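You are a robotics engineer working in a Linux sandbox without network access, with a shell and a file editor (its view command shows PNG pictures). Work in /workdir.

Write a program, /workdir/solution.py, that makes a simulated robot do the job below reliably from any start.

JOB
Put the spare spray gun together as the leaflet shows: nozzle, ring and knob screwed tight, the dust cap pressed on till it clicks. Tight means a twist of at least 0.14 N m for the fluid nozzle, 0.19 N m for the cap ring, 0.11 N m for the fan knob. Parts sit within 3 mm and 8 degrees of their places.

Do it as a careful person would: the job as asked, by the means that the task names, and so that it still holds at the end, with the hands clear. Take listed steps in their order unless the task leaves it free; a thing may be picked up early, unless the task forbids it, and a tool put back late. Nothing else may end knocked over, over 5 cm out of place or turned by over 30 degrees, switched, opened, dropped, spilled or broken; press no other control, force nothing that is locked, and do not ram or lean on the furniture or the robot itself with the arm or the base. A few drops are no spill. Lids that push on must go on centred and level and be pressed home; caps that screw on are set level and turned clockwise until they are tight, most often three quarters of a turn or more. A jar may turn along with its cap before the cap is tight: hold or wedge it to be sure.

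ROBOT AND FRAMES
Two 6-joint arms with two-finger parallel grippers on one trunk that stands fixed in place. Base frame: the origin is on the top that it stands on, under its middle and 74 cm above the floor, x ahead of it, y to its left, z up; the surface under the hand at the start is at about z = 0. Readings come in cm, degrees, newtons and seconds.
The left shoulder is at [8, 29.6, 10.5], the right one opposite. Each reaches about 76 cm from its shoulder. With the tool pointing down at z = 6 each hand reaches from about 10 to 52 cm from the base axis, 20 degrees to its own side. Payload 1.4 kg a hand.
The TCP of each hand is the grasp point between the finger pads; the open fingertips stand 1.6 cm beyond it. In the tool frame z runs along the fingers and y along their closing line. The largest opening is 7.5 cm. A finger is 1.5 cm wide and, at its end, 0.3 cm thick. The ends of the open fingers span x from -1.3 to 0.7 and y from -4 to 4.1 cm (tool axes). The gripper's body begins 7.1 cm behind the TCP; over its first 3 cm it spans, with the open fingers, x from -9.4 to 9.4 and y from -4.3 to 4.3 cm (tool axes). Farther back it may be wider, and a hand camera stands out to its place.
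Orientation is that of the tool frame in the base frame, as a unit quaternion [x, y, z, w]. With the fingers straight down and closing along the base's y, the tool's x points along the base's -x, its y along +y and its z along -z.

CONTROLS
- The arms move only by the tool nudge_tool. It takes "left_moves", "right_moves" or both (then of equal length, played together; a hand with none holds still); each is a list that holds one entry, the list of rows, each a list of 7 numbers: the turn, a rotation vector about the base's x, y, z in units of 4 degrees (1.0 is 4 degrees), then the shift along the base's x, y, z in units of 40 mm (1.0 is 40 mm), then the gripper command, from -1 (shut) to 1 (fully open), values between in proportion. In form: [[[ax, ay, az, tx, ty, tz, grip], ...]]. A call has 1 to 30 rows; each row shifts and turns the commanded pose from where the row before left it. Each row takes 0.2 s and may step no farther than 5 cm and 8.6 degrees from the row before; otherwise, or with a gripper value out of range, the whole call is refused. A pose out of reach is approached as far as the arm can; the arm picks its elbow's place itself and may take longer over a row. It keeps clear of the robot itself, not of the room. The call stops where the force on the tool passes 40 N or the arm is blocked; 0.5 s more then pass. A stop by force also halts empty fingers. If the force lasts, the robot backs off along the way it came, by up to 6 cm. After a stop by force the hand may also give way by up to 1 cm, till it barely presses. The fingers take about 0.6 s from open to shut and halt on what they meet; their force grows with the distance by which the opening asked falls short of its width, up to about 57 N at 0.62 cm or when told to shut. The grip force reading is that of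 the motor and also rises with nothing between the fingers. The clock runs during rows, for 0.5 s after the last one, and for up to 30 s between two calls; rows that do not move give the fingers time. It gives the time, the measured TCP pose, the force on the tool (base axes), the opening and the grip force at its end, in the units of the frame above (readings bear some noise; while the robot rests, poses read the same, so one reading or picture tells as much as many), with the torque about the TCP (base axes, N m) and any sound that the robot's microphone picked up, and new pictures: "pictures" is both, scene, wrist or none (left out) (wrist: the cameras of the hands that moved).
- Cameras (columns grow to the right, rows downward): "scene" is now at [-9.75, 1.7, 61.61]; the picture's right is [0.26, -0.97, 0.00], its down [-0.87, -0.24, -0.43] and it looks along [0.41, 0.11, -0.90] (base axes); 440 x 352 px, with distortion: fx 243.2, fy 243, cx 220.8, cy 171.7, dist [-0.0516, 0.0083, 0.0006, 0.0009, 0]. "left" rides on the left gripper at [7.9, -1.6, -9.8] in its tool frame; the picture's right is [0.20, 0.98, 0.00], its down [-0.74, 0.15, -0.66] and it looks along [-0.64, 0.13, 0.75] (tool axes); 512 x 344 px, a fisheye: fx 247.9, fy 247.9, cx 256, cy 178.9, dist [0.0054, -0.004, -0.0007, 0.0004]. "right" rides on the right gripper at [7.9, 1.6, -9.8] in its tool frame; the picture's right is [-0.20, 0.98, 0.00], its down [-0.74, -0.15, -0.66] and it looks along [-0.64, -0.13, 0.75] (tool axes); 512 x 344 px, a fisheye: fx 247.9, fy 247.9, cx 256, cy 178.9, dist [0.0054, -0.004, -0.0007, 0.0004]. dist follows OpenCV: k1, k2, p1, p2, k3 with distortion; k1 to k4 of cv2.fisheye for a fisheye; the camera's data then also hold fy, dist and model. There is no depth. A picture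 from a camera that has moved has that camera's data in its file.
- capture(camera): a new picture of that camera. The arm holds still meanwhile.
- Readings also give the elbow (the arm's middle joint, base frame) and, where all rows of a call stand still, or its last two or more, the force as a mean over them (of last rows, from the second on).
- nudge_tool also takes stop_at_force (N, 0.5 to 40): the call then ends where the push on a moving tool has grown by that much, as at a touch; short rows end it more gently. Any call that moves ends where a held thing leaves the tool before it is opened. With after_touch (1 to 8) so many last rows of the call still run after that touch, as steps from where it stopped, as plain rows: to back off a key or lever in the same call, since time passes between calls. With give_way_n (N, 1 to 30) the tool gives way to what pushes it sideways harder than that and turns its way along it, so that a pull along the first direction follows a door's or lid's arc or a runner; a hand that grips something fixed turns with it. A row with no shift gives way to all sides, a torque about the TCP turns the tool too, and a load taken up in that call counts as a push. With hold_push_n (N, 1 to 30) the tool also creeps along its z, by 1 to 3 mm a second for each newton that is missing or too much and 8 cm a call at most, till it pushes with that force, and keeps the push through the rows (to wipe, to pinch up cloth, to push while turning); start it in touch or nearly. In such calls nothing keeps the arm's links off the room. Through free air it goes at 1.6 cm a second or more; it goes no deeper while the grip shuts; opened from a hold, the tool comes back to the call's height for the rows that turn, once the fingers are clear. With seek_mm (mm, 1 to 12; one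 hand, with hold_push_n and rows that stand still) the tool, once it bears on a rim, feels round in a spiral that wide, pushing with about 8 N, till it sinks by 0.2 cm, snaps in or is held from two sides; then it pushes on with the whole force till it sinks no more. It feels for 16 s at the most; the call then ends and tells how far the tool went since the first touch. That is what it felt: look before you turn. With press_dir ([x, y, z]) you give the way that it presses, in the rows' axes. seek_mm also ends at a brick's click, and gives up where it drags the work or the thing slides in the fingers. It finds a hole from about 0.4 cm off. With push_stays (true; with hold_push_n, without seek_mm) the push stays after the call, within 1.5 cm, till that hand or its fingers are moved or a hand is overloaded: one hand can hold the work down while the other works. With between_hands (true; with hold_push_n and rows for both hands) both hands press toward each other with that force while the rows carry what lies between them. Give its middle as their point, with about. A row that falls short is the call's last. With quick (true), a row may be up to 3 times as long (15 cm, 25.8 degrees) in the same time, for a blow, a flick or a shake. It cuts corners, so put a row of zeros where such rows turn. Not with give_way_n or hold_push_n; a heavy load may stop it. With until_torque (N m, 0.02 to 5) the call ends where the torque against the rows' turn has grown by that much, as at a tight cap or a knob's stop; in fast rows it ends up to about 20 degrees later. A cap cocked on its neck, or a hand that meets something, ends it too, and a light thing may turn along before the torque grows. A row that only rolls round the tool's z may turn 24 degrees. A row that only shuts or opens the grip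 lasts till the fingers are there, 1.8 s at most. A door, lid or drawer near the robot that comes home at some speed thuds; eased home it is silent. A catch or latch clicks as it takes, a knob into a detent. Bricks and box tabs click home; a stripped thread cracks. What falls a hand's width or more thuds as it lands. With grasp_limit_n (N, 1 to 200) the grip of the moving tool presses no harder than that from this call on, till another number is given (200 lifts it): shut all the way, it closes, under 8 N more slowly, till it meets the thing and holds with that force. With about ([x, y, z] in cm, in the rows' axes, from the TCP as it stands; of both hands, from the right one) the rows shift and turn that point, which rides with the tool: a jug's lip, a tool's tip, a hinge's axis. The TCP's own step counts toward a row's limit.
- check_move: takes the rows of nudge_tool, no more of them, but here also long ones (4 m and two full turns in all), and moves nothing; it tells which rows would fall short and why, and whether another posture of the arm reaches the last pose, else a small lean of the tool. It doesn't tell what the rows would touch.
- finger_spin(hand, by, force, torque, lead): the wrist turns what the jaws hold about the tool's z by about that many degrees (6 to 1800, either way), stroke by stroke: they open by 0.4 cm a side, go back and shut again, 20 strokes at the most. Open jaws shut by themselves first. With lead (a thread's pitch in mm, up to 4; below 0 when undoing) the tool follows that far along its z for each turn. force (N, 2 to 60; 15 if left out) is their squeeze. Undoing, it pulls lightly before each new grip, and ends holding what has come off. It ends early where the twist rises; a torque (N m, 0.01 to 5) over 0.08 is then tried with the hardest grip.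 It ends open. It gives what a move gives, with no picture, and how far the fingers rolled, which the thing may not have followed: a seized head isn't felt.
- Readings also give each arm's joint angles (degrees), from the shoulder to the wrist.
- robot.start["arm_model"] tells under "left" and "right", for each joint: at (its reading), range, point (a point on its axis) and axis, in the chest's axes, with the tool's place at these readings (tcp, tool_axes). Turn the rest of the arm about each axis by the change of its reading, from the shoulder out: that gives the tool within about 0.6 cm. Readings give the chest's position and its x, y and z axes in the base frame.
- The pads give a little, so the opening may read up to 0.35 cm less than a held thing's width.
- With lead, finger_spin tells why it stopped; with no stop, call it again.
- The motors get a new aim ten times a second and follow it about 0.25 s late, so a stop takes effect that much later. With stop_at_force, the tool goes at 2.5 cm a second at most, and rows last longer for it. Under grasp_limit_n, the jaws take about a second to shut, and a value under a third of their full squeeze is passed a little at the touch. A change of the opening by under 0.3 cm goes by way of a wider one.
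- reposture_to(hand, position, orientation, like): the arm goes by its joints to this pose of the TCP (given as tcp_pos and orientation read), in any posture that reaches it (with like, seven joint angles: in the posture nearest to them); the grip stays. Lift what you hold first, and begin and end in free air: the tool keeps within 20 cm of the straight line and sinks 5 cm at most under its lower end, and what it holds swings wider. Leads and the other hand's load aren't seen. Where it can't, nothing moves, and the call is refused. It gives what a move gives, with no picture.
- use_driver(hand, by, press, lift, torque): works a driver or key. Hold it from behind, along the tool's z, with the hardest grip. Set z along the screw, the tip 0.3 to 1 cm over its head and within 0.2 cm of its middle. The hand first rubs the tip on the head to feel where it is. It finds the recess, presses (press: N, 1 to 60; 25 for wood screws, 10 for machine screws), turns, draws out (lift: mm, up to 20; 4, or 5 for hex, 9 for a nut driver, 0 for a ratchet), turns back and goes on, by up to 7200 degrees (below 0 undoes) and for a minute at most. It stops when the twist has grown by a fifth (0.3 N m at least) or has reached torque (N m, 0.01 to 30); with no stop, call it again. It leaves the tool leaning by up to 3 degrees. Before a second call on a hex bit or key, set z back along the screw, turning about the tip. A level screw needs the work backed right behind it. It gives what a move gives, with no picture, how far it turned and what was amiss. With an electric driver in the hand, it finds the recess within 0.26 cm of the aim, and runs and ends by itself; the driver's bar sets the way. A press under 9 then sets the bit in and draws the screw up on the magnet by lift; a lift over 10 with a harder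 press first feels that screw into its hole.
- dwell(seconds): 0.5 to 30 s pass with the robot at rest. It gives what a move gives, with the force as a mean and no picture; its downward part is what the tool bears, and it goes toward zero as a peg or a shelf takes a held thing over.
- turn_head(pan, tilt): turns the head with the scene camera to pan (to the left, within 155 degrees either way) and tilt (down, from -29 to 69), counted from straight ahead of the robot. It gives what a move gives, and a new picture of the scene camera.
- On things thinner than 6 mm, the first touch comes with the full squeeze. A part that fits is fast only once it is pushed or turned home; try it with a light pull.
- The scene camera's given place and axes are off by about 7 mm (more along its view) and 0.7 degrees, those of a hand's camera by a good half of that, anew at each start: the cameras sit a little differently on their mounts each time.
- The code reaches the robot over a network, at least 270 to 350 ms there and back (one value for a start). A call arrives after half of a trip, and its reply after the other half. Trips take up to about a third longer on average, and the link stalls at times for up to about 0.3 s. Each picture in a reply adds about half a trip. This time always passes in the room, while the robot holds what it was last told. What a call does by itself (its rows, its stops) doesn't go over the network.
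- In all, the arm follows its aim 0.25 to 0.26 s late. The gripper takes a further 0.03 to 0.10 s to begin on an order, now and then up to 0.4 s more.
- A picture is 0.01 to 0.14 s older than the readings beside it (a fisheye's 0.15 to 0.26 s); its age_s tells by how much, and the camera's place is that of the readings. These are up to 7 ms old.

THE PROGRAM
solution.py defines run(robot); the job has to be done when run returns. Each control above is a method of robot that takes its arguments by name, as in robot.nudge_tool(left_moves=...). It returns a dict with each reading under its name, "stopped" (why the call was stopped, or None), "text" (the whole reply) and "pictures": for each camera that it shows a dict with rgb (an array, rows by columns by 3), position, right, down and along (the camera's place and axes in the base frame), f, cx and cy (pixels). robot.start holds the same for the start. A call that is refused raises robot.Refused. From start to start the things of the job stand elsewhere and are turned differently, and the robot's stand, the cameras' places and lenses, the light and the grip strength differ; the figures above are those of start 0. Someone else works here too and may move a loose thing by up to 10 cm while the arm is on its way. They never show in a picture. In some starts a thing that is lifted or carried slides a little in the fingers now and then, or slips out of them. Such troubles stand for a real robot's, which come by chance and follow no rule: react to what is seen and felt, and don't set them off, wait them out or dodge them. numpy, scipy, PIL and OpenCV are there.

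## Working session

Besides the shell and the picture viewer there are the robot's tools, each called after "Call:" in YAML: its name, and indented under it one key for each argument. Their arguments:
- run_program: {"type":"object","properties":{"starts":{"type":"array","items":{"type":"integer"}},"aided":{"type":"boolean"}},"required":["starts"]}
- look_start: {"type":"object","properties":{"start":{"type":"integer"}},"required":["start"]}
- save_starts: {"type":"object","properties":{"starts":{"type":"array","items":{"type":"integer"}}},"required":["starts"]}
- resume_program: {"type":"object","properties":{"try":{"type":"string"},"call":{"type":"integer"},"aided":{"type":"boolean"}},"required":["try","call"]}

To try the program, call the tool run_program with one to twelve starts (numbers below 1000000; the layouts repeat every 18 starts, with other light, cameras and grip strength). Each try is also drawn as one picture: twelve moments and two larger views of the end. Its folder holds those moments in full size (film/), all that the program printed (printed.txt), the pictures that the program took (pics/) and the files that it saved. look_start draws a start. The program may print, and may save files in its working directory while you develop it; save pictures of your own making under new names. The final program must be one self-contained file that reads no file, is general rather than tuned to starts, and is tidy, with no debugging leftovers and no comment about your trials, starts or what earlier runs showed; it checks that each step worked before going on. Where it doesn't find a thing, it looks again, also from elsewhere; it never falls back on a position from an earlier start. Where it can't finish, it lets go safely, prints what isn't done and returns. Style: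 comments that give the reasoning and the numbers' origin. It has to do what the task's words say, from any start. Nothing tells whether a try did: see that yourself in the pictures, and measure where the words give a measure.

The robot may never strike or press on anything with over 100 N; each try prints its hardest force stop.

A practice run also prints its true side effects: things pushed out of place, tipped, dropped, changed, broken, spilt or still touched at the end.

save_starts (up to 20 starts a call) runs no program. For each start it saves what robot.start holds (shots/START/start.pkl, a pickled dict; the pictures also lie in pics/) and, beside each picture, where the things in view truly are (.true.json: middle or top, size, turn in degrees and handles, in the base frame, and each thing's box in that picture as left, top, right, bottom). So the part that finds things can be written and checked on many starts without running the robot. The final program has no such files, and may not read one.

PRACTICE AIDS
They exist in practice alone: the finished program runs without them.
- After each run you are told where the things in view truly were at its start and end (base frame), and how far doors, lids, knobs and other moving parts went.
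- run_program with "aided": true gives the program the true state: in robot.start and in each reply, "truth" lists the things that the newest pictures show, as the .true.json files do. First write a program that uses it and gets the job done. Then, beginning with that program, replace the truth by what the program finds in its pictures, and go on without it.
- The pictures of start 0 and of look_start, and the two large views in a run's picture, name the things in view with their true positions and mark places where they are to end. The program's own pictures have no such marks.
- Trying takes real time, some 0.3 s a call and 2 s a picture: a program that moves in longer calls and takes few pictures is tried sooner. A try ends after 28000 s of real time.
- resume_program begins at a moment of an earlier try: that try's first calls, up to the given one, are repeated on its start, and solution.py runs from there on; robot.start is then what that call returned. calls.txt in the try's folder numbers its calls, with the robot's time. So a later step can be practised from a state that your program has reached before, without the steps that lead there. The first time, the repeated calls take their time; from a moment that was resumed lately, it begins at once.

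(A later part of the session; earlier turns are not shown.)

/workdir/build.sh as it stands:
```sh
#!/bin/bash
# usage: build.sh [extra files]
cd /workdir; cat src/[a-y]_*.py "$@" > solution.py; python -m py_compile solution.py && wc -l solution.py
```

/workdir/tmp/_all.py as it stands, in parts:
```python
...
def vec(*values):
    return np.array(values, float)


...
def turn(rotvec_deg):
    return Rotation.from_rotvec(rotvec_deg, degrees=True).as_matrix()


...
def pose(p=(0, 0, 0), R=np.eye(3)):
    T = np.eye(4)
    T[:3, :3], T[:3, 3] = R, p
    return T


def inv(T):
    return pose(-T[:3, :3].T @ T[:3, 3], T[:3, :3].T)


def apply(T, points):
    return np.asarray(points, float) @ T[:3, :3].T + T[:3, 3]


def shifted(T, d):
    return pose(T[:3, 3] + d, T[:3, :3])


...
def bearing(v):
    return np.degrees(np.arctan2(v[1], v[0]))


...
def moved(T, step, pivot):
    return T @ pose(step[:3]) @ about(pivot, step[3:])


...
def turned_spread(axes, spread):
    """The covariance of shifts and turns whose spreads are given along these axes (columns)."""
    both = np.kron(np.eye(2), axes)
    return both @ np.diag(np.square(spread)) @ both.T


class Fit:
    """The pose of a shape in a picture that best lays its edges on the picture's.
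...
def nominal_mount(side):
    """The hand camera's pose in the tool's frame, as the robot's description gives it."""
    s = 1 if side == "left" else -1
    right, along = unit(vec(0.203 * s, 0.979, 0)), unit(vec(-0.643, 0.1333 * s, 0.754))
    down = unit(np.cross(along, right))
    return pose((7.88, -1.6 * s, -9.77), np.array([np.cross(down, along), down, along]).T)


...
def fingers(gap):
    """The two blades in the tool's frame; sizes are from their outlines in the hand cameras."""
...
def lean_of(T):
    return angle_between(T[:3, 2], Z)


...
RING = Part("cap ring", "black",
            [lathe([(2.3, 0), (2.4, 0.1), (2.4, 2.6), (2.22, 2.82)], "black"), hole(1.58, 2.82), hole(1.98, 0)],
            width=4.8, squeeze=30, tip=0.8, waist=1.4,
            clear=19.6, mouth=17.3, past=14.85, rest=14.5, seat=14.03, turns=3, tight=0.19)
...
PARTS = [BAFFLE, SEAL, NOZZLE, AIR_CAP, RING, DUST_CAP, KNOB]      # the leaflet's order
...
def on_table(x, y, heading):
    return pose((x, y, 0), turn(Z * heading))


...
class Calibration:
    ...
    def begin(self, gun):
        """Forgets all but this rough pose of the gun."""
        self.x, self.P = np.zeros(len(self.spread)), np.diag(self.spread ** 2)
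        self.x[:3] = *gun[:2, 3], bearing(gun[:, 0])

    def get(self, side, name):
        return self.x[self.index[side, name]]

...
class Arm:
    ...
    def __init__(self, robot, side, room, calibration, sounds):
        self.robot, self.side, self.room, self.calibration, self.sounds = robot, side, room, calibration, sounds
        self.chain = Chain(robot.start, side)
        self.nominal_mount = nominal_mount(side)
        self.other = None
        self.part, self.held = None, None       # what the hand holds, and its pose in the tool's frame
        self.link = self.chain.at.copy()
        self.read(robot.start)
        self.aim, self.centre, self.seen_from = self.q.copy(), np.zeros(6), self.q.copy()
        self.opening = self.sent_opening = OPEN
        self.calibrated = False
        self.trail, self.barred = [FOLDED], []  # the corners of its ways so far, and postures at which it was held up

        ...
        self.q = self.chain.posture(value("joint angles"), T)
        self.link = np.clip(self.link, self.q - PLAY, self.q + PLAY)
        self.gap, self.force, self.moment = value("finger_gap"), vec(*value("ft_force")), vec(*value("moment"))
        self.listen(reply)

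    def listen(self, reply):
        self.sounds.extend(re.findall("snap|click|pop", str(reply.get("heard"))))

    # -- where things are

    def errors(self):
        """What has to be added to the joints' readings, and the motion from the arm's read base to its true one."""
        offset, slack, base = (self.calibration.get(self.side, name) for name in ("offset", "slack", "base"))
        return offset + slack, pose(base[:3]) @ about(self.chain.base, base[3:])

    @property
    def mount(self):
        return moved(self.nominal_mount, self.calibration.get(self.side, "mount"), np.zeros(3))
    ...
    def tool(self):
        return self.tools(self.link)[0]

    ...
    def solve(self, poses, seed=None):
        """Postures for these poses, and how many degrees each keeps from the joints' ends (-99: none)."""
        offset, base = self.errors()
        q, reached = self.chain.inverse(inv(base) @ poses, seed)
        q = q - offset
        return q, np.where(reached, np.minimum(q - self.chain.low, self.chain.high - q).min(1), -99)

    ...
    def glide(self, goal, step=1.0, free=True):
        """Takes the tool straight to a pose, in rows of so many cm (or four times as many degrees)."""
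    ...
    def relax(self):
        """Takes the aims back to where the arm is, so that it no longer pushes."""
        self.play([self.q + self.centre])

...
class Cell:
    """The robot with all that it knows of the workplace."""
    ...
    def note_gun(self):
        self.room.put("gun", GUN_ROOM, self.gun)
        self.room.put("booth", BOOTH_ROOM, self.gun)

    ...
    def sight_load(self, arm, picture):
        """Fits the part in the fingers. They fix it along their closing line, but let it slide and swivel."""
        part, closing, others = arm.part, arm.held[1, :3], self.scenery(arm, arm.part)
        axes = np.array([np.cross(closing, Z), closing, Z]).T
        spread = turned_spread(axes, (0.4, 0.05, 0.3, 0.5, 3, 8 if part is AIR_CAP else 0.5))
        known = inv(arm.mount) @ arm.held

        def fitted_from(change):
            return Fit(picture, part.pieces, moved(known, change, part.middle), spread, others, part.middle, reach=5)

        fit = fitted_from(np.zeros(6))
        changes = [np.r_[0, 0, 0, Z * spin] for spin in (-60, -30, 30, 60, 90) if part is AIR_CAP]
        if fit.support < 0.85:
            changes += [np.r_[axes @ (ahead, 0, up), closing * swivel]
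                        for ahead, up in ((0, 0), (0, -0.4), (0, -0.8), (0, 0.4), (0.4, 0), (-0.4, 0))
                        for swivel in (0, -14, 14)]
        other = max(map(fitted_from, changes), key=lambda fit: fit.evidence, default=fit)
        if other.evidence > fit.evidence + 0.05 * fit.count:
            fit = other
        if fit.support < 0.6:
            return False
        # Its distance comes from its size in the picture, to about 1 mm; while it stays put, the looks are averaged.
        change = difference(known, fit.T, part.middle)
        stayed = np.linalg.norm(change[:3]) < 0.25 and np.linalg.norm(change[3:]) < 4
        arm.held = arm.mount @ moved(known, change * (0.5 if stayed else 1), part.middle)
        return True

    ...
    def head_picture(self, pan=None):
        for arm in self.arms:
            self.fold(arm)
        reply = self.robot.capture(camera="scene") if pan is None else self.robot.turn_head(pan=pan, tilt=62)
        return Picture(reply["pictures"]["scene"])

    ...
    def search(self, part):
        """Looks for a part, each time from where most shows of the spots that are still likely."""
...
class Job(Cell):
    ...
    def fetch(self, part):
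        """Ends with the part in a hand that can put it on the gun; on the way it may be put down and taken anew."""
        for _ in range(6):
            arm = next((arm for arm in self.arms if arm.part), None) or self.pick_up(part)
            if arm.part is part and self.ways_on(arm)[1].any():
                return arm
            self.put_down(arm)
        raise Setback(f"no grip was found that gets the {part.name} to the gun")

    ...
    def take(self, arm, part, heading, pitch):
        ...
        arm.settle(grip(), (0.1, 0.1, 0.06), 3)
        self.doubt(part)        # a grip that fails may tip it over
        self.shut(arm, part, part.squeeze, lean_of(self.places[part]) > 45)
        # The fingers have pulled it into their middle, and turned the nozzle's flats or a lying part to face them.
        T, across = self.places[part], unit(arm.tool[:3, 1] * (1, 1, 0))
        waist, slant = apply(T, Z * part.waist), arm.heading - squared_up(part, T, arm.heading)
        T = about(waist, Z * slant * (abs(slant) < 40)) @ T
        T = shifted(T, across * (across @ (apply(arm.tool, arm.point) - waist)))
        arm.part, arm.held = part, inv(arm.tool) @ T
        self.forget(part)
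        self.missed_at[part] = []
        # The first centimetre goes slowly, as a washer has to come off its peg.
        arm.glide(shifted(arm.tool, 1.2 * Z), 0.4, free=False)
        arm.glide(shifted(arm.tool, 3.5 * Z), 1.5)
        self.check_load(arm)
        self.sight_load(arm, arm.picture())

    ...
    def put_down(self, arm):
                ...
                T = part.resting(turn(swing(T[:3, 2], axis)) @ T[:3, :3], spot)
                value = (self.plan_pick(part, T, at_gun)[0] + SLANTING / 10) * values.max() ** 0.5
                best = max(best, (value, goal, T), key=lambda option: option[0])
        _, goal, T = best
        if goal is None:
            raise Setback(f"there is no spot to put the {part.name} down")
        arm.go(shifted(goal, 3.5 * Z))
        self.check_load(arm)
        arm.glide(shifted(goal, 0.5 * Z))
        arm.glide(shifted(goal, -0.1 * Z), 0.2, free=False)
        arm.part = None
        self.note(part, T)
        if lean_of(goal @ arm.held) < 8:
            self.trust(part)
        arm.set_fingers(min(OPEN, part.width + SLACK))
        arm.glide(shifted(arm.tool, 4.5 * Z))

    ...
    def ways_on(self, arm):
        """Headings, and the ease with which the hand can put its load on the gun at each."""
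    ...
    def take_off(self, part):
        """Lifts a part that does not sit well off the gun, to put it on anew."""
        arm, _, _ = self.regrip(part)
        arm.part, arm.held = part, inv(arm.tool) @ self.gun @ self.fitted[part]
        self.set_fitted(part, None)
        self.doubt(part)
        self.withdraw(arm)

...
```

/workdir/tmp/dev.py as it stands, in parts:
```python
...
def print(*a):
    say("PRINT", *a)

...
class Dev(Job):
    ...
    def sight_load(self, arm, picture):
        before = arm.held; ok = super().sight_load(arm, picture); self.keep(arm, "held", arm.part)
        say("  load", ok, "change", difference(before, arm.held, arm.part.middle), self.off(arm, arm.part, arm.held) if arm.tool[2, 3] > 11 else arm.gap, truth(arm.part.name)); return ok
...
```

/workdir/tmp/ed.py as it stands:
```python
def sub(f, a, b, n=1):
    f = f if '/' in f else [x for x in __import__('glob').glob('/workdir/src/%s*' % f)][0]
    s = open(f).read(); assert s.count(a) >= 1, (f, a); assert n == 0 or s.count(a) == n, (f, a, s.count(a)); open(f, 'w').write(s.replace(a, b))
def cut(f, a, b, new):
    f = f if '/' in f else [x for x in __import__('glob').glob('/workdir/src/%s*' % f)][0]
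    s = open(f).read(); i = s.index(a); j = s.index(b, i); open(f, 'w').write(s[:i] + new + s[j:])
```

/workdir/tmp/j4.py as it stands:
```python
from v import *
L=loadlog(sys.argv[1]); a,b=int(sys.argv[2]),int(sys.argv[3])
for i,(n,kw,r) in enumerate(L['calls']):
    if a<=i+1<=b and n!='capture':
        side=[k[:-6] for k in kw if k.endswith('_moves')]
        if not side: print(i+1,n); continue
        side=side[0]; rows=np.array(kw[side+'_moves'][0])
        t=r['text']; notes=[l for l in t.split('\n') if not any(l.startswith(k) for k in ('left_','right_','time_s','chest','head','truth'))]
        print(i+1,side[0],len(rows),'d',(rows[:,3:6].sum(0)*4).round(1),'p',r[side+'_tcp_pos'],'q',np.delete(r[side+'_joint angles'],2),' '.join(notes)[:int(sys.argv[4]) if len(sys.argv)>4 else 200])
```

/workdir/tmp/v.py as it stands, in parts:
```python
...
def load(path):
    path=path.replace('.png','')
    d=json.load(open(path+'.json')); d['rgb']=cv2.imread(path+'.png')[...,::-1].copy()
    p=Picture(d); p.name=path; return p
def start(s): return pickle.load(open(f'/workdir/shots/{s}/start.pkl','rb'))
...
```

Call:
resume_program:
  try: "032_start113"
  call: 199
  aided: true

```text
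start 113: the program ran to its end; ended at 432 s after 2 calls; force stops 0; side effects: gun ring is still touched; picture: runs/041_start113/film.png
truly, at the start (base frame, cm): air baffle middle [20.1, 42.3, 2.2], turned -62.0 degrees; nozzle seal middle [23.0, 36.8, 2.0], turned -62.0 degrees; air cap middle [21.2, 9.9, 1.8], turned 95.0 degrees; fluid nozzle middle [34.0, 31.3, 1.1], turned 8.0 degrees; cap ring middle [31.7, 6.7, 1.4], turned -112.0 degrees; dust cap middle [55.2, -1.7, 1.7], turned -13.0 degrees; fan knob middle [18.7, 17.6, 1.1], turned 83.0 degrees; leaflet middle [57.2, 27.8, 13.3], turned -76.0 degrees; peg board middle [21.5, 39.7, 1.2], turned -62.0 degrees; sealed lacquer tin middle [70.5, -34.0, 3.9], turned -130.0 degrees
truly, at the end (base frame, cm): air baffle middle [30.5, 18.9, 15.6], turned -165.0 degrees; air cap middle [30.5, 19.0, 17.8], turned 88.0 degrees; fluid nozzle middle [30.5, 19.0, 17.5], turned -22.0 degrees; cap ring middle [33.4, -7.4, 1.4], turned 178.0 degrees; dust cap middle [55.2, -1.7, 1.7], turned -13.0 degrees; fan knob middle [18.7, 17.6, 1.1], turned 83.0 degrees; peg board middle [21.5, 39.7, 1.2], turned -63.0 degrees; leaflet middle [57.2, 27.8, 13.3], turned -76.0 degrees
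{'stopped': None, 'right_tcp_pos': [32.93, -7.27, 4.09], 'right_orientation': [-0.319, 0.871, 0.144, 0.345], 'right_ft_force': [-0.6, -1.6, 5.8], 'right_moment': [-0.06, 0.09, 0.04], 'right_finger_gap': 4.56, 'right_finger_force': 31.2, 'right_joint angles': [38.9, -4.8, 0.0, 137.9, 3.2, 87.2, -0.3], 'right_elbow': [5.8, -30.1, 36.8], "right joints allow a turn about the tool's z of": [120.0, -120.0]}
['time_s: 430.8', "right joints allow a turn about the tool's z of: [120.0, -120.0]", 'head pan, tilt: [24.6, 66.1]']
right [('cap ring', [33.4, -7.4, 1.4], [0.0, 2.8], 0)]
scene [('cap ring', [33.4, -7.4, 1.4], [0.0, 2.8], 0)]
```

```bash
cd /workdir/tmp; cat > l6.py <<'EOF'
from v import *
BY={p.name:p for p in PARTS}
for d in sorted(glob.glob('/workdir/runs/02[1239]_*')+glob.glob('/workdir/runs/039_*')):
    if not os.path.exists(d+'/log.pkl'): continue
    L=pickle.load(open(d+'/log.pkl','rb')); out=[]
    for s in L['extra']:
        if s['what']!='held' or s['tool'][2,3]>11: continue
        t=L['calls'][s['call']-1][2].get('truth') or []; t=t['things'] if isinstance(t,dict) else t
        t=[x for x in t if x['name']==s['part']]
        if not t: continue
        m=apply(s['tool']@s['held'],BY[s['part']].middle); e=m-t[0]['centre']
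        out.append(f"{s['side'][0]}{s['part'][-4:]}({t[0]['centre'][0]:.0f},{t[0]['centre'][1]:.0f}){e[2]:+.1f}")
    print(os.path.basename(d),' '.join(out))
EOF
python l6.py | cut -c1-230
```

```text
021_start0 lffle(28,43)+0.1 lffle(38,40)+0.1 lseal(29,36)+0.1 lseal(30,54)+0.1 lzzle(40,17)-0.5 lzzle(12,4)+0.2 lzzle(18,5)+5.3 l cap(13,16)-0.0 l cap(21,30)+0.1 r cap(11,1)+0.0 l cap(19,-16)+0.2 lring(39,-16)+0.4 lring(37,-14)+0.
021_start11 lffle(34,18)+0.0 lffle(38,15)+0.0 lseal(34,12)+0.1 lseal(35,2)+0.2 lzzle(17,-6)+0.1 rzzle(36,-15)+0.0 lzzle(28,-36)+2.6 l cap(15,7)+0.1 l cap(36,43)+0.2 l cap(40,32)+0.0 rring(27,-22)+0.1 rring(36,-18)+0.1 r cap(17,-37
021_start14 lffle(21,38)+0.1 lffle(28,33)-0.0 lseal(18,33)+0.1 lseal(17,34)+0.3 lseal(12,4)+0.2 lzzle(22,3)+0.1 rzzle(34,5)+0.2 r cap(32,-25)+0.1 l cap(18,-18)+0.3 lring(15,-4)+0.2 rring(24,-1)+0.1 rring(29,-20)+0.2 lring(16,-8)+0
021_start3 rffle(12,-2)+0.2 rffle(12,-2)+0.2 rseal(18,-6)+0.2 rseal(10,-12)+0.2 rzzle(11,6)+0.1 rzzle(18,7)+0.2 r cap(32,-6)+0.0 l cap(7,13)-0.0 l cap(37,27)+0.2 r cap(13,12)+0.2 rring(24,-31)+0.2 rring(20,-25)+0.1 r cap(37,-30)+0
021_start7 lffle(26,27)+0.2 lffle(29,23)+0.1 lseal(27,22)+0.1 lseal(42,30)+0.2 lzzle(38,12)+0.2 lzzle(31,24)+3.4 r cap(42,-31)+0.1 r cap(36,-24)+0.1 rring(23,-20)+0.0 r cap(16,-8)+0.1 r cap(19,-14)+0.2 rknob(31,-30)-0.0 rknob(20,-
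021_start8 lffle(22,29)+0.2 lffle(26,30)+0.2
022_start1 lffle(30,30)+0.1 lseal(33,25)+0.2 lseal(34,21)+0.1 lzzle(22,32)+0.1 lzzle(17,25)+0.1 lzzle(17,7)+0.2 lzzle(42,36)+0.1 l cap(28,-23)+0.4 lring(42,4)+0.1 l cap(12,-11)+0.2 r cap(23,-30)+0.1 lknob(44,23)+0.1
022_start10 rffle(17,4)+0.1 rffle(24,1)+0.0
022_start11 lffle(34,18)+0.1 lffle(34,18)+0.1 lseal(34,12)+0.2 lzzle(18,-6)+0.0
022_start14 lffle(21,38)+0.1 lffle(20,36)+0.2 lffle(32,36)+0.0 lseal(18,33)+0.1 lzzle(22,3)+0.2 r cap(32,-25)+0.1 l cap(35,-13)+0.3 lring(15,-5)+0.2 r cap(34,8)+0.3 lknob(28,28)+0.0 lknob(28,36)+0.0
022_start15 lffle(17,22)+0.2 lseal(20,16)+0.2 lzzle(37,35)+0.4 lzzle(28,31)+0.5 lzzle(27,36)+0.4 r cap(24,-10)+0.1 r cap(24,-14)+0.1 rring(28,-27)+0.2 rring(21,-28)+0.2 rring(26,-35)+0.3 rring(35,-28)+0.2 r cap(19,3)+0.2 rknob(36,
022_start17 rffle(15,-7)+0.2 rffle(22,-3)+0.2
022_start2 lffle(27,21)+0.2 lseal(27,15)+0.2
022_start3 rffle(12,-2)+0.1 rffle(19,2)+0.1 rseal(18,-6)+0.2 rzzle(11,5)+0.1 rzzle(12,-18)+0.1 r cap(33,-6)-0.0 rring(24,-31)+0.3 r cap(37,-30)+0.1 r cap(22,-29)+0.2 rknob(40,-25)-0.0
022_start4 lffle(32,31)+0.1 lffle(30,39)+0.3 lffle(44,32)+0.2 lffle(45,32)+0.2 lseal(32,25)+0.1 lzzle(40,21)+0.1
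022_start5 lffle(20,42)+0.2
022_start7 lffle(26,27)+0.2 lffle(22,28)-0.1
022_start8 lffle(22,29)+0.2
023_start10 rffle(17,4)+0.2 rseal(18,-2)+0.2 rzzle(39,-19)-0.1 rzzle(32,-36)+0.1 r cap(26,-29)+0.1 rring(38,-7)+0.1 r cap(50,-24)+0.0 rknob(30,-1)-0.0
023_start11 lffle(34,18)+0.2 lseal(34,12)+0.1 lzzle(18,-6)+0.1 l cap(15,7)+0.1 rring(27,-22)+0.1 r cap(17,-37)+0.2 r cap(32,-12)+0.2 lknob(16,-23)+0.4
023_start14 lffle(21,38)+0.1 lseal(18,33)+0.1 lzzle(22,2)+0.1 r cap(32,-25)+0.0 lring(15,-5)+0.2 r cap(34,8)+0.1 lknob(28,28)-0.0
023_start17 rffle(14,-7)+0.2 rseal(17,-13)+0.2 rzzle(44,-9)+0.1 r cap(46,-48)+0.1 rring(43,-35)+0.1 r cap(52,-36)+0.2 rknob(35,-32)+0.1
023_start19 lffle(30,30)+0.1 lseal(33,25)-0.1 lzzle(21,32)+0.1 l cap(28,-23)+0.3 lring(42,4)+0.1 l cap(12,-11)+0.3 lknob(44,22)+0.1
023_start20 lffle(27,21)+0.2 lseal(27,15)+0.1 lzzle(40,2)+0.1 l cap(20,6)+0.0 lring(36,-15)+0.3 lring(14,-4)+0.2 r cap(42,-34)+0.0 rknob(40,11)+0.2
023_start24 lffle(34,46)+0.2 lseal(34,40)+0.2 lzzle(14,44)+0.2 l cap(32,-18)+0.3 lring(24,29)+0.1 l cap(14,-7)+0.2 lknob(24,5)+0.1 lknob(15,8)+0.1 lknob(20,20)-0.3 lknob(16,-4)+0.0
023_start3 rffle(12,-3)+0.1 rseal(18,-6)+0.1 rzzle(11,5)+0.1 r cap(33,-6)-0.0 rring(24,-31)+0.2 r cap(37,-30)+0.2 rknob(39,-25)+0.0
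023_start30 lffle(36,34)+0.2 lseal(36,28)+0.1 lzzle(26,4)+0.2 l cap(11,-15)+0.4 lring(9,-5)+0.4 l cap(17,11)+0.2 rknob(31,0)+0.1
023_start34 lffle(32,47)+0.0 lseal(31,41)+0.2 lzzle(23,30)+0.1 l cap(26,4)+0.1 lring(21,-15)+0.5 l cap(38,10)+0.1 rknob(46,6)+0.2
023_start5 lffle(20,42)+0.2 lseal(23,37)+0.3 lzzle(34,32)+0.1 l cap(21,10)+0.1 rring(32,6)+0.1 lring(16,4)+0.1 l cap(55,-2)+0.3 lknob(19,18)+0.0
023_start7 lffle(26,27)+0.2 lseal(27,21)+0.2 lzzle(38,12)+0.1 r cap(42,-31)-0.0 rring(24,-20)+0.1 r cap(15,-8)+0.1 rknob(31,-30)+0.0
029_start104 lffle(21,38)+0.2 lseal(18,33)+0.1 lzzle(22,3)+0.1 r cap(32,-25)+0.0 lring(15,-4)+0.2 r cap(34,8)+0.1
029_start108 lffle(28,43)+0.1 lseal(29,36)+0.2 lzzle(39,17)-0.2 lzzle(15,4)+0.0 l cap(13,16)+0.2 lring(39,-16)+0.3 l cap(34,4)+0.1
029_start110 lffle(27,21)+0.2 lseal(27,15)+0.3 lzzle(40,1)+0.2 l cap(20,6)+0.1 rring(36,-15)+0.1 r cap(42,-34)+0.2 l cap(16,-8)+0.1 l cap(39,29)+0.1
029_start13 lffle(19,23)+0.0 lseal(18,17)+0.1 lzzle(35,29)+0.2 l cap(37,18)+0.1 lring(14,-2)+0.1 r cap(22,-31)+0.1 l cap(36,36)+0.1
029_start20 lffle(27,21)+0.1 lseal(27,15)+0.1 lzzle(40,1)+0.2 l cap(20,6)+0.0 lring(36,-15)+0.3 r cap(42,-34)+0.0 l cap(15,-8)+0.2
029_start7 lffle(26,27)+0.2 lseal(27,21)+0.2 lzzle(39,12)+0.1 r cap(42,-31)+0.1 rring(24,-20)+0.1 l cap(16,-8)+0.2 l cap(43,36)+0.4
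039_start113 lffle(20,42)+0.1 lseal(23,37)+0.2 lzzle(35,32)+0.1 l cap(21,10)+0.1 rring(31,6)+0.0 lring(32,-8)+0.2
```

```bash
cd /workdir; grep -n -A12 "take cap ring" runs/039_start113/dbg.txt | cut -c1-170 | head -24; python tmp/j4.py 039_start113 195 206 10; ls runs/040_start113/pics; python - <<'EOF'
import cv2,numpy as np,glob
a=cv2.imread('/workdir/runs/032_start113/pics/233_right.png')[::-1,::-1]
b=cv2.imread(sorted(glob.glob('/workdir/runs/040_start113/pics/*_right.png'))[-1])[::-1,::-1]
cv2.imwrite('/workdir/tmp/a.png',np.hstack([a,b]))
EOF
```

```text
96:[183 393s] take cap ring
97-[185 401s]   look 0.99 [31.11  6.85  1.42] foot 0.01 lean 0 yaw -0 TRUE [31.7, 6.7, 1.4] foot 0.0 yaw -112.0 tilt 0
98-[187 403s]   look 0.94 [31.06  6.89  1.41] foot 0.00 lean 0 yaw 0 TRUE [31.7, 6.7, 1.4] foot 0.0 yaw -112.0 tilt 0
99-[189 406s]   look 0.76 [30.96  6.97  1.37] foot -0.04 lean 1 yaw 0 TRUE [31.7, 6.7, 1.4] foot 0.0 yaw -112.0 tilt 0
100-[190 409s]   shut 4.71 30 F [ 0.  -0.8  1.2]
101-[193 412s]   load True change [ 0.02 -0.07  0.06  0.45  0.15  0.  ] 4.71 TRUE [31.4, 6.5, 4.9] foot 3.4 yaw -112.0 tilt 2
102-[193 412s] put down cap ring
103-[193 412s]   plan cap ring 0.45 left heading -71 pitch 40 [ 28.   -20.     1.41] foot 0.00 lean 0 yaw -46
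104-[193 412s]   plan cap ring 0.65 left heading -75 pitch 25 [16.   -8.    1.41] foot 0.00 lean 0 yaw 15
105-[193 412s]   plan cap ring 0.00099 right heading -14 pitch 20 [ 32.   -32.     1.41] foot 0.00 lean 0 yaw -115
106-[193 412s]   plan cap ring 0.66 left heading -46 pitch 25 [32.   -8.    1.41] foot 0.00 lean 0 yaw -61
107-[193 412s]   plan cap ring 0.00042 right heading -48 pitch 15 [ 20.   -32.     1.41] foot 0.00 lean 0 yaw 161
108-[193 412s]   plan cap ring 0.18 left heading -56 pitch 45 [ 40.   -20.     1.41] foot 0.00 lean 0 yaw -84
--
111:[199 440s] take cap ring
112-[201 446s]   look 0.94 [31.63 -8.21  1.39] foot -0.02 lean 0 yaw -61 TRUE [32.4, -8.0, 1.4] foot 0.0 yaw -172.0 tilt 0
113-[203 448s]   look 0.98 [31.72 -8.12  1.39] foot -0.02 lean 0 yaw -61 TRUE [32.4, -8.0, 1.4] foot 0.0 yaw -172.0 tilt 0
114-[205 450s]   look 0.98 [31.82 -8.04  1.44] foot 0.03 lean 0 yaw -61 TRUE [32.4, -8.0, 1.4] foot 0.0 yaw -172.0 tilt 0
115-[208 455s]   shut 4.69 30 F [-1.5  2.7  0.2]
116-[211 459s]   load True change [-0.02  0.02  0.03  0.04 -0.07 -0.02] 4.69 TRUE [32.4, -7.8, 5.3] foot 3.8 yaw -172.0 tilt 2
117-[213 464s]   horns 2.7 gun y 90 TRUE [30.5, 19.0, 17.8] foot 16.0 yaw 92.0 tilt 1
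118-[213 464s]   load True change [-0.01  0.01  0.01  0.    0.02 -0.02] fwd,side,z [ 0.01 -0.05 21.68] lean [-0.46 -0.  ] yaw -35 F [ 2.2 -1.9  2. ] gap 4.69 TRUE [30.4, 
119-[215 466s]   horns 2.7 gun y 90 TRUE [30.5, 19.0, 17.8] foot 16.0 yaw 92.0 tilt 1
120-[215 466s]   load True change [-0.03 -0.01  0.02  0.    0.01 -0.01] fwd,side,z [-0.02  0.1  20.06] lean [-0.29  0.02] yaw -35 F [ 1.  -2.1  2. ] gap 4.69 TRUE [30.5, 
195 r 5 d [-0.2  0.1 -3.6] p [31.91, -8.06, 2.88] q [ 39.   -4.5 138.9   4.9  87.5   0.2] right join
196 r 5 d [-0.2  0.1 -0.7] p [31.83, -7.95, 2.25] q [ 39.1  -3.6 139.8   3.1  87.   -0.3] right join
197 r 2 d [0. 0. 0.] p [31.83, -7.94, 2.23] q [ 39.1  -3.6 140.    2.9  86.9  -0.4] right join
198 r 6 d [ 0.5 -0.   5.4] p [32.02, -8.06, 6.86] q [ 38.5  -9.  133.   14.8  86.6  -0.6] right join
199 r 19 d [ -3.5 -22.2  27.6] p [28.93, -30.15, 34.76] q [ -0.3 -25.4  80.   74.9  90.    0. ] right join
200 l 22 d [  3.3 -38.4 -27.1] p [32.14, -8.31, 8.6] q [56.1 27.4 80.8 45.  95.  14.6] left joint
202 l 4 d [-0.7 -0.5 -2.8] p [31.46, -8.94, 5.89] q [57.5 28.4 85.6 39.  95.8 15.3] left joint
204 l 4 d [ 0.3  0.4 -2.9] p [31.61, -8.78, 3.02] q [57.2 29.7 90.3 32.9 95.8 15.3] left joint
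206 l 2 d [0.2 0.  0. ] p [31.64, -8.7, 2.81] q [57.1 29.9 90.4 32.9 95.8 15.2] left joint
237_right.json
237_right.png
238_scene.json
238_scene.png
```

View /workdir/tmp/a.png

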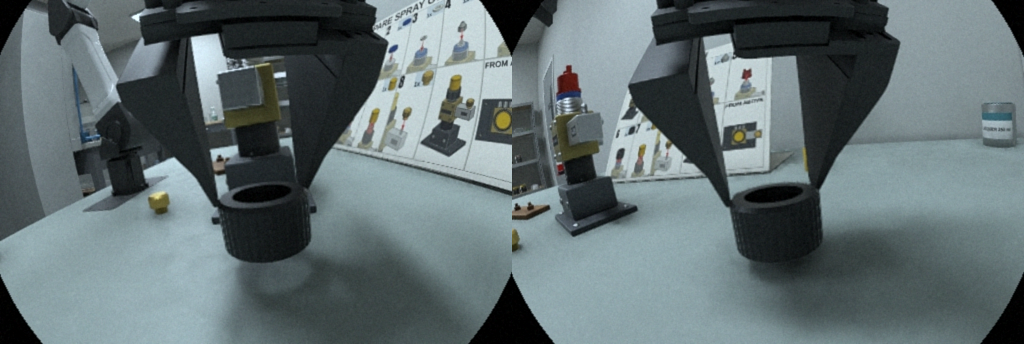

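```bash
cd /workdir; python - <<'EOF'
import cv2,numpy as np,glob
d='/workdir/runs/032_start113/pics/'
ims=[cv2.imread(d+n+'.png')[::-1,::-1][100:320,150:400] for n in ('223_right','225_right','233_right','263_right','276_left','286_left','306_left','313_left','315_left','317_left')]
cv2.imwrite('/workdir/tmp/a.png',np.vstack([np.hstack(ims[:5]),np.hstack(ims[5:])]))
EOF
```

```text
(no output)
```

View /workdir/tmp/a.png

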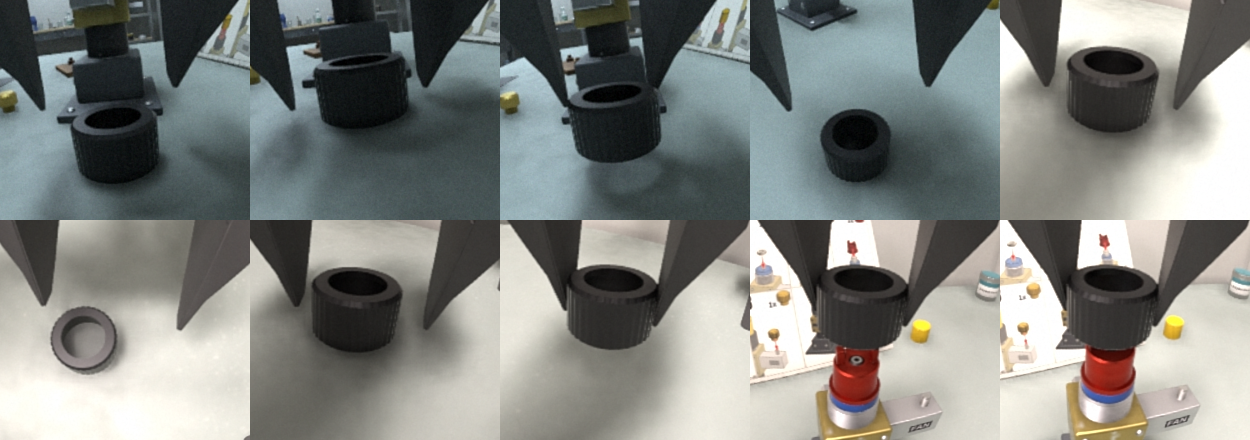

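```bash
cd /workdir/tmp; cat > l7.py <<'EOF'
from v import *
import time
d='/workdir/runs/032_start113/pics/'
M=nominal_mount('right')
for f,pitch in ((d+'225_right',40),(d+'233_right',40),('/workdir/runs/040_start113/pics/237_right',40)):
    p=load(f); tool=p.T@inv(M)
    T0=pose(apply(tool,Z*1.3)-Z*0.9); held=inv(tool)@T0
    closing=held[1,:3]; axes=np.array([np.cross(closing,Z),closing,Z]).T
    others=[(fingers(7.1 if '225' in f else 4.7),inv(M))]
    fits=[Fit(p,RING.pieces,inv(M)@moved(held,np.r_[axes@(a,0,u),0,0,0],RING.middle),turned_spread(axes,(.4,.3,.3,2,3,.5)),others,RING.middle,reach=5) for a in (-.8,0,.8) for u in np.arange(-2.4,.5,.3)]
    b=max(fits,key=lambda f:f.evidence); T=tool@M@b.T
    print(f[-9:],round(b.support,2),b.count,'foot in tool',(M@b.T)[:3,3],'world rel tips',turn(Z*-(bearing(tool[:,1])-90))@(T[:3,3]-apply(tool,Z*1.3)),'lean',round(lean_of(T),1),'pitch',round(180-lean_of(tool)))
EOF
python l7.py; grep -h "load" ../runs/02[1239]_*/dbg.txt | python -c "
import sys,re
for l in sys.stdin:
    m=re.search(r'load (\w+) change \[(.*?)\]',l)
    if not m: continue
    c=[float(x) for x in m[2].split()]
    if m[1]=='False' or max(map(abs,c[:3]))>0.35: print(l[:170].rstrip())
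" | head -40
```

```text
225_right 0.99 115 foot in tool [ 1.25 -0.31  1.97] world rel tips [-0.46 -0.31 -1.34] lean 2.9 pitch 43
233_right 0.98 166 foot in tool [ 2.55 -0.23  3.09] world rel tips [-0.71 -0.14 -3.04] lean 2.2 pitch 42
237_right 0.98 166 foot in tool [ 2.56 -0.21  3.15] world rel tips [-0.75 -0.09 -3.07] lean 2.3 pitch 40
[128 276s]   load True change [-0.    0.09 -0.56 -1.32  2.46  0.05] 1.82 TRUE [39.7, 16.8, 5.1] foot 4.0 yaw -32.0 tilt 1
[175 394s]   load False change [ 0. -0. -0.  0. -0.  0.] 1.78 TRUE [17.8, 4.8, 0.8] foot -0.9 yaw -164.0 tilt 118
[221 506s]   load True change [ 0.09  0.36  0.19 -3.05  0.88  0.32] 3.37 TRUE [20.6, 30.3, 6.5] foot 3.9 yaw -30.0 tilt 133
[193 473s]   load False change [-0. -0. -0. -0. -0. -0.] 1.79 TRUE [27.7, -35.9, 1.0] foot 0.0 yaw 37.0 tilt 90
[102 232s]   load True change [ -0.23   0.74   0.42 -21.98  -6.8   -0.42] 1.68 TRUE [17.4, 34.4, 3.4] foot 2.7 yaw -133.0 tilt 27
[147 323s]   load True change [-0.   -0.64  0.02 -1.62 -0.09 -0.02] 1.86 TRUE [31.3, 23.8, 1.0] foot 0.0 yaw 124.0 tilt 90
[50 96s]   load True change [ 0.75 -0.17 -0.28  1.35  6.99 -0.05] 1.84 TRUE [32.6, 24.8, 6.9] foot 6.7 yaw -58.0 tilt 2
[54 103s]   load True change [ -0.5    0.14  -0.19  -3.86 -18.82   0.12] fwd,side,z [-0.47 -0.04 18.4 ] lean [-18.69   0.37] yaw -29 F [ 0.9 -1.5  1.1] gap 1.84 TRUE [30.
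[199 420s]   load True change [-0.03  0.04 -0.8  -0.22 -0.96 -0.01] 4.73 TRUE [35.6, -14.6, 3.5] foot 2.0 yaw -46.0 tilt 2
[432 961s]   load True change [ 0.29 -0.09 -0.7   0.01 -2.01  0.01] 2.26 TRUE [19.9, 19.9, 5.8] foot 4.3 yaw -3.0 tilt 90
[160 371s]   load True change [-0.   -0.02 -0.66  0.39 -0.72  0.1 ] 2.94 TRUE [41.9, -31.3, 5.8] foot 3.9 yaw -122.0 tilt 1
[60 109s]   load True change [ -0.4    0.32  -0.07  -7.72 -10.99   0.02] fwd,side,z [-0.33  0.05 17.57] lean [-13.8    0.01] yaw -9 F [0.4 0.1 1.5] gap 1.87 TRUE [30.3, 4
[52 104s]   load True change [-0.    0.01 -0.38 -0.33 -1.09 -0.  ] fwd,side,z [-0.04 -0.12 20.09] lean [-1.11 -0.06] yaw -26 F [-2.3  0.9 -2.4] gap 1.85 TRUE [30.3, 4.0,
```

```bash
cd /workdir/tmp; cat > e1.py <<'EOF'
import sys; sys.path.insert(0,'/workdir/tmp')
from ed import *
sub('i_', '''            changes += [np.r_[axes @ (ahead, 0, up), closing * swivel]
                        for ahead, up in ((0, 0), (0, -0.4), (0, -0.8), (0, 0.4), (0.4, 0), (-0.4, 0))
                        for swivel in (0, -14, 14)]
''', '''            # It can slide down till it hangs by its top.
            up = (arm.tool @ arm.held)[2, :3]
            shifts = [up * z for z in np.arange(0.4, -part.height + 0.3, -0.35)]
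            shifts += [np.cross(closing, up) * ahead for ahead in (-0.4, 0.4)]
            changes += [np.r_[shift, closing * swivel] for shift in shifts for swivel in (0, -14, 14)]
''')
sub('k_', '''        arm.glide(shifted(goal, 0.5 * Z))
        arm.glide(shifted(goal, -0.1 * Z), 0.2, free=False)
        arm.part = None
''', '''        # It may have slid in the fingers, so it goes down by feel; a lead of 0.8 cm makes 3 N.
        for _ in range(8):
            height = (arm.tool - goal)[2, 3]
            arm.glide(shifted(goal, Z * max(height - 0.8, -0.4)), 0.25, free=False)
            if (arm.tool - goal)[2, 3] > height - 0.25:
                break
        arm.relax()
        arm.part = None
''')
sub('k_', '''            if arm.part is part and self.ways_on(arm)[1].any():
''', '''            if arm.part is part and arm.setbacks < 2 and self.ways_on(arm)[1].any():
''')
sub('k_', '''        arm.part, arm.held = part, inv(arm.tool) @ T
''', '''        arm.hold(part, T)
''')
sub('k_', '''        arm.part, arm.held = part, inv(arm.tool) @ self.gun @ self.fitted[part]
''', '''        arm.hold(part, self.gun @ self.fitted[part])
''')
sub('k_', '''        for arm in self.arms:
            for step in () if''', '''        for arm in self.arms:
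            arm.setbacks += 1
            for step in () if''')
sub('h_', '''        self.link = self.chain.at.copy()
''', '''        self.setbacks = 0                       # how many there were since it took that up
        self.link = self.chain.at.copy()
''')
sub('h_', '''    # -- where things are
''', '''    def hold(self, part, T):
        self.part, self.held, self.setbacks = part, inv(self.tool) @ T, 0

    # -- where things are
''')
EOF
python e1.py; cat > l8.py <<'EOF'
from v import *
import time
d='/workdir/runs/032_start113/pics/'
class R: start=start(113)
c=Cell(R); arm=c.arms[1]; c.calibration.begin(on_table(30.5,19,0)); c.note_gun()
p=load(d+'233_right'); tool=p.T@inv(arm.mount); q,_=arm.solve(tool); arm.link=arm.q=q[0]; arm.gap=4.7
T=pose(apply(arm.tool,vec(1.25,-.2,1.97))); arm.hold(RING,T); t=time.time()
print(c.sight_load(arm,p), (arm.tool@arm.held)[:3,3]-T[:3,3], time.time()-t)
EOF
python l8.py; cd ..; grep -n "def lower" -B2 -A3 tmp/dev.py | head; ./build.sh tmp/dev.py; cd tmp; python dry2.py 5 11 | tail
```

```text
True [ 0.05 -0.22 -1.7 ] 0.4082016944885254
76-        self.keep(arm, "after", part, **({} if T is None else dict(fitted={p.name: t for p, t in (self.fitted | {part: T}).items()})))
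77-        say("  sits", part.name, pstr(T, part), truth(part.name)); return T
78:    def lower(self, arm, over, may_rub):
79-        follow = arm.follow
80-        def logged(postures, **k):
81-            try: follow(postures, **k)
2535 solution.py
5 calls 376 time 868 cpu 19 relays 0 limits 0 [] 
the air baffle is on
the nozzle seal is on
the fluid nozzle is on
the air cap is on
the cap ring is on
the dust cap is on
the fan knob is on
the gun is put together
11 calls 313 time 794 cpu 18 relays 0 limits 0 [] 
```

```bash
cd /workdir/tmp; cat > e1.py <<'EOF'
import sys; sys.path.insert(0,'/workdir/tmp')
from ed import *
cut('k_', '        # It may have slid in the fingers, so it goes', '        arm.relax()\n        arm.part = None', '''        # It may have slid in the fingers, so it goes down by feel: till the hand trails by 0.9 cm, which makes 3 N.
        for z in (2.6, 1.8, 1.0, 0.3, -0.2):
            arm.glide(shifted(goal, z * Z), 0.25, free=False)
            if (arm.tool - goal)[2, 3] > z + 0.9:
                break
''')
EOF
python e1.py; cd ..; sed -n '/arm.go(shifted(goal, 3.5/,/putting it on/p' src/k_job.py; ./build.sh tmp/dev.py
```

```text
        arm.go(shifted(goal, 3.5 * Z))
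        self.check_load(arm)
        # It may have slid in the fingers, so it goes down by feel: till the hand trails by 0.9 cm, which makes 3 N.
        for z in (2.6, 1.8, 1.0, 0.3, -0.2):
            arm.glide(shifted(goal, z * Z), 0.25, free=False)
            if (arm.tool - goal)[2, 3] > z + 0.9:
                break
        arm.relax()
        arm.part = None
        self.note(part, T)
        if lean_of(goal @ arm.held) < 8:
            self.trust(part)
        arm.set_fingers(min(OPEN, part.width + SLACK))
        arm.glide(shifted(arm.tool, 4.5 * Z))

    # -- putting it on
2534 solution.py
```

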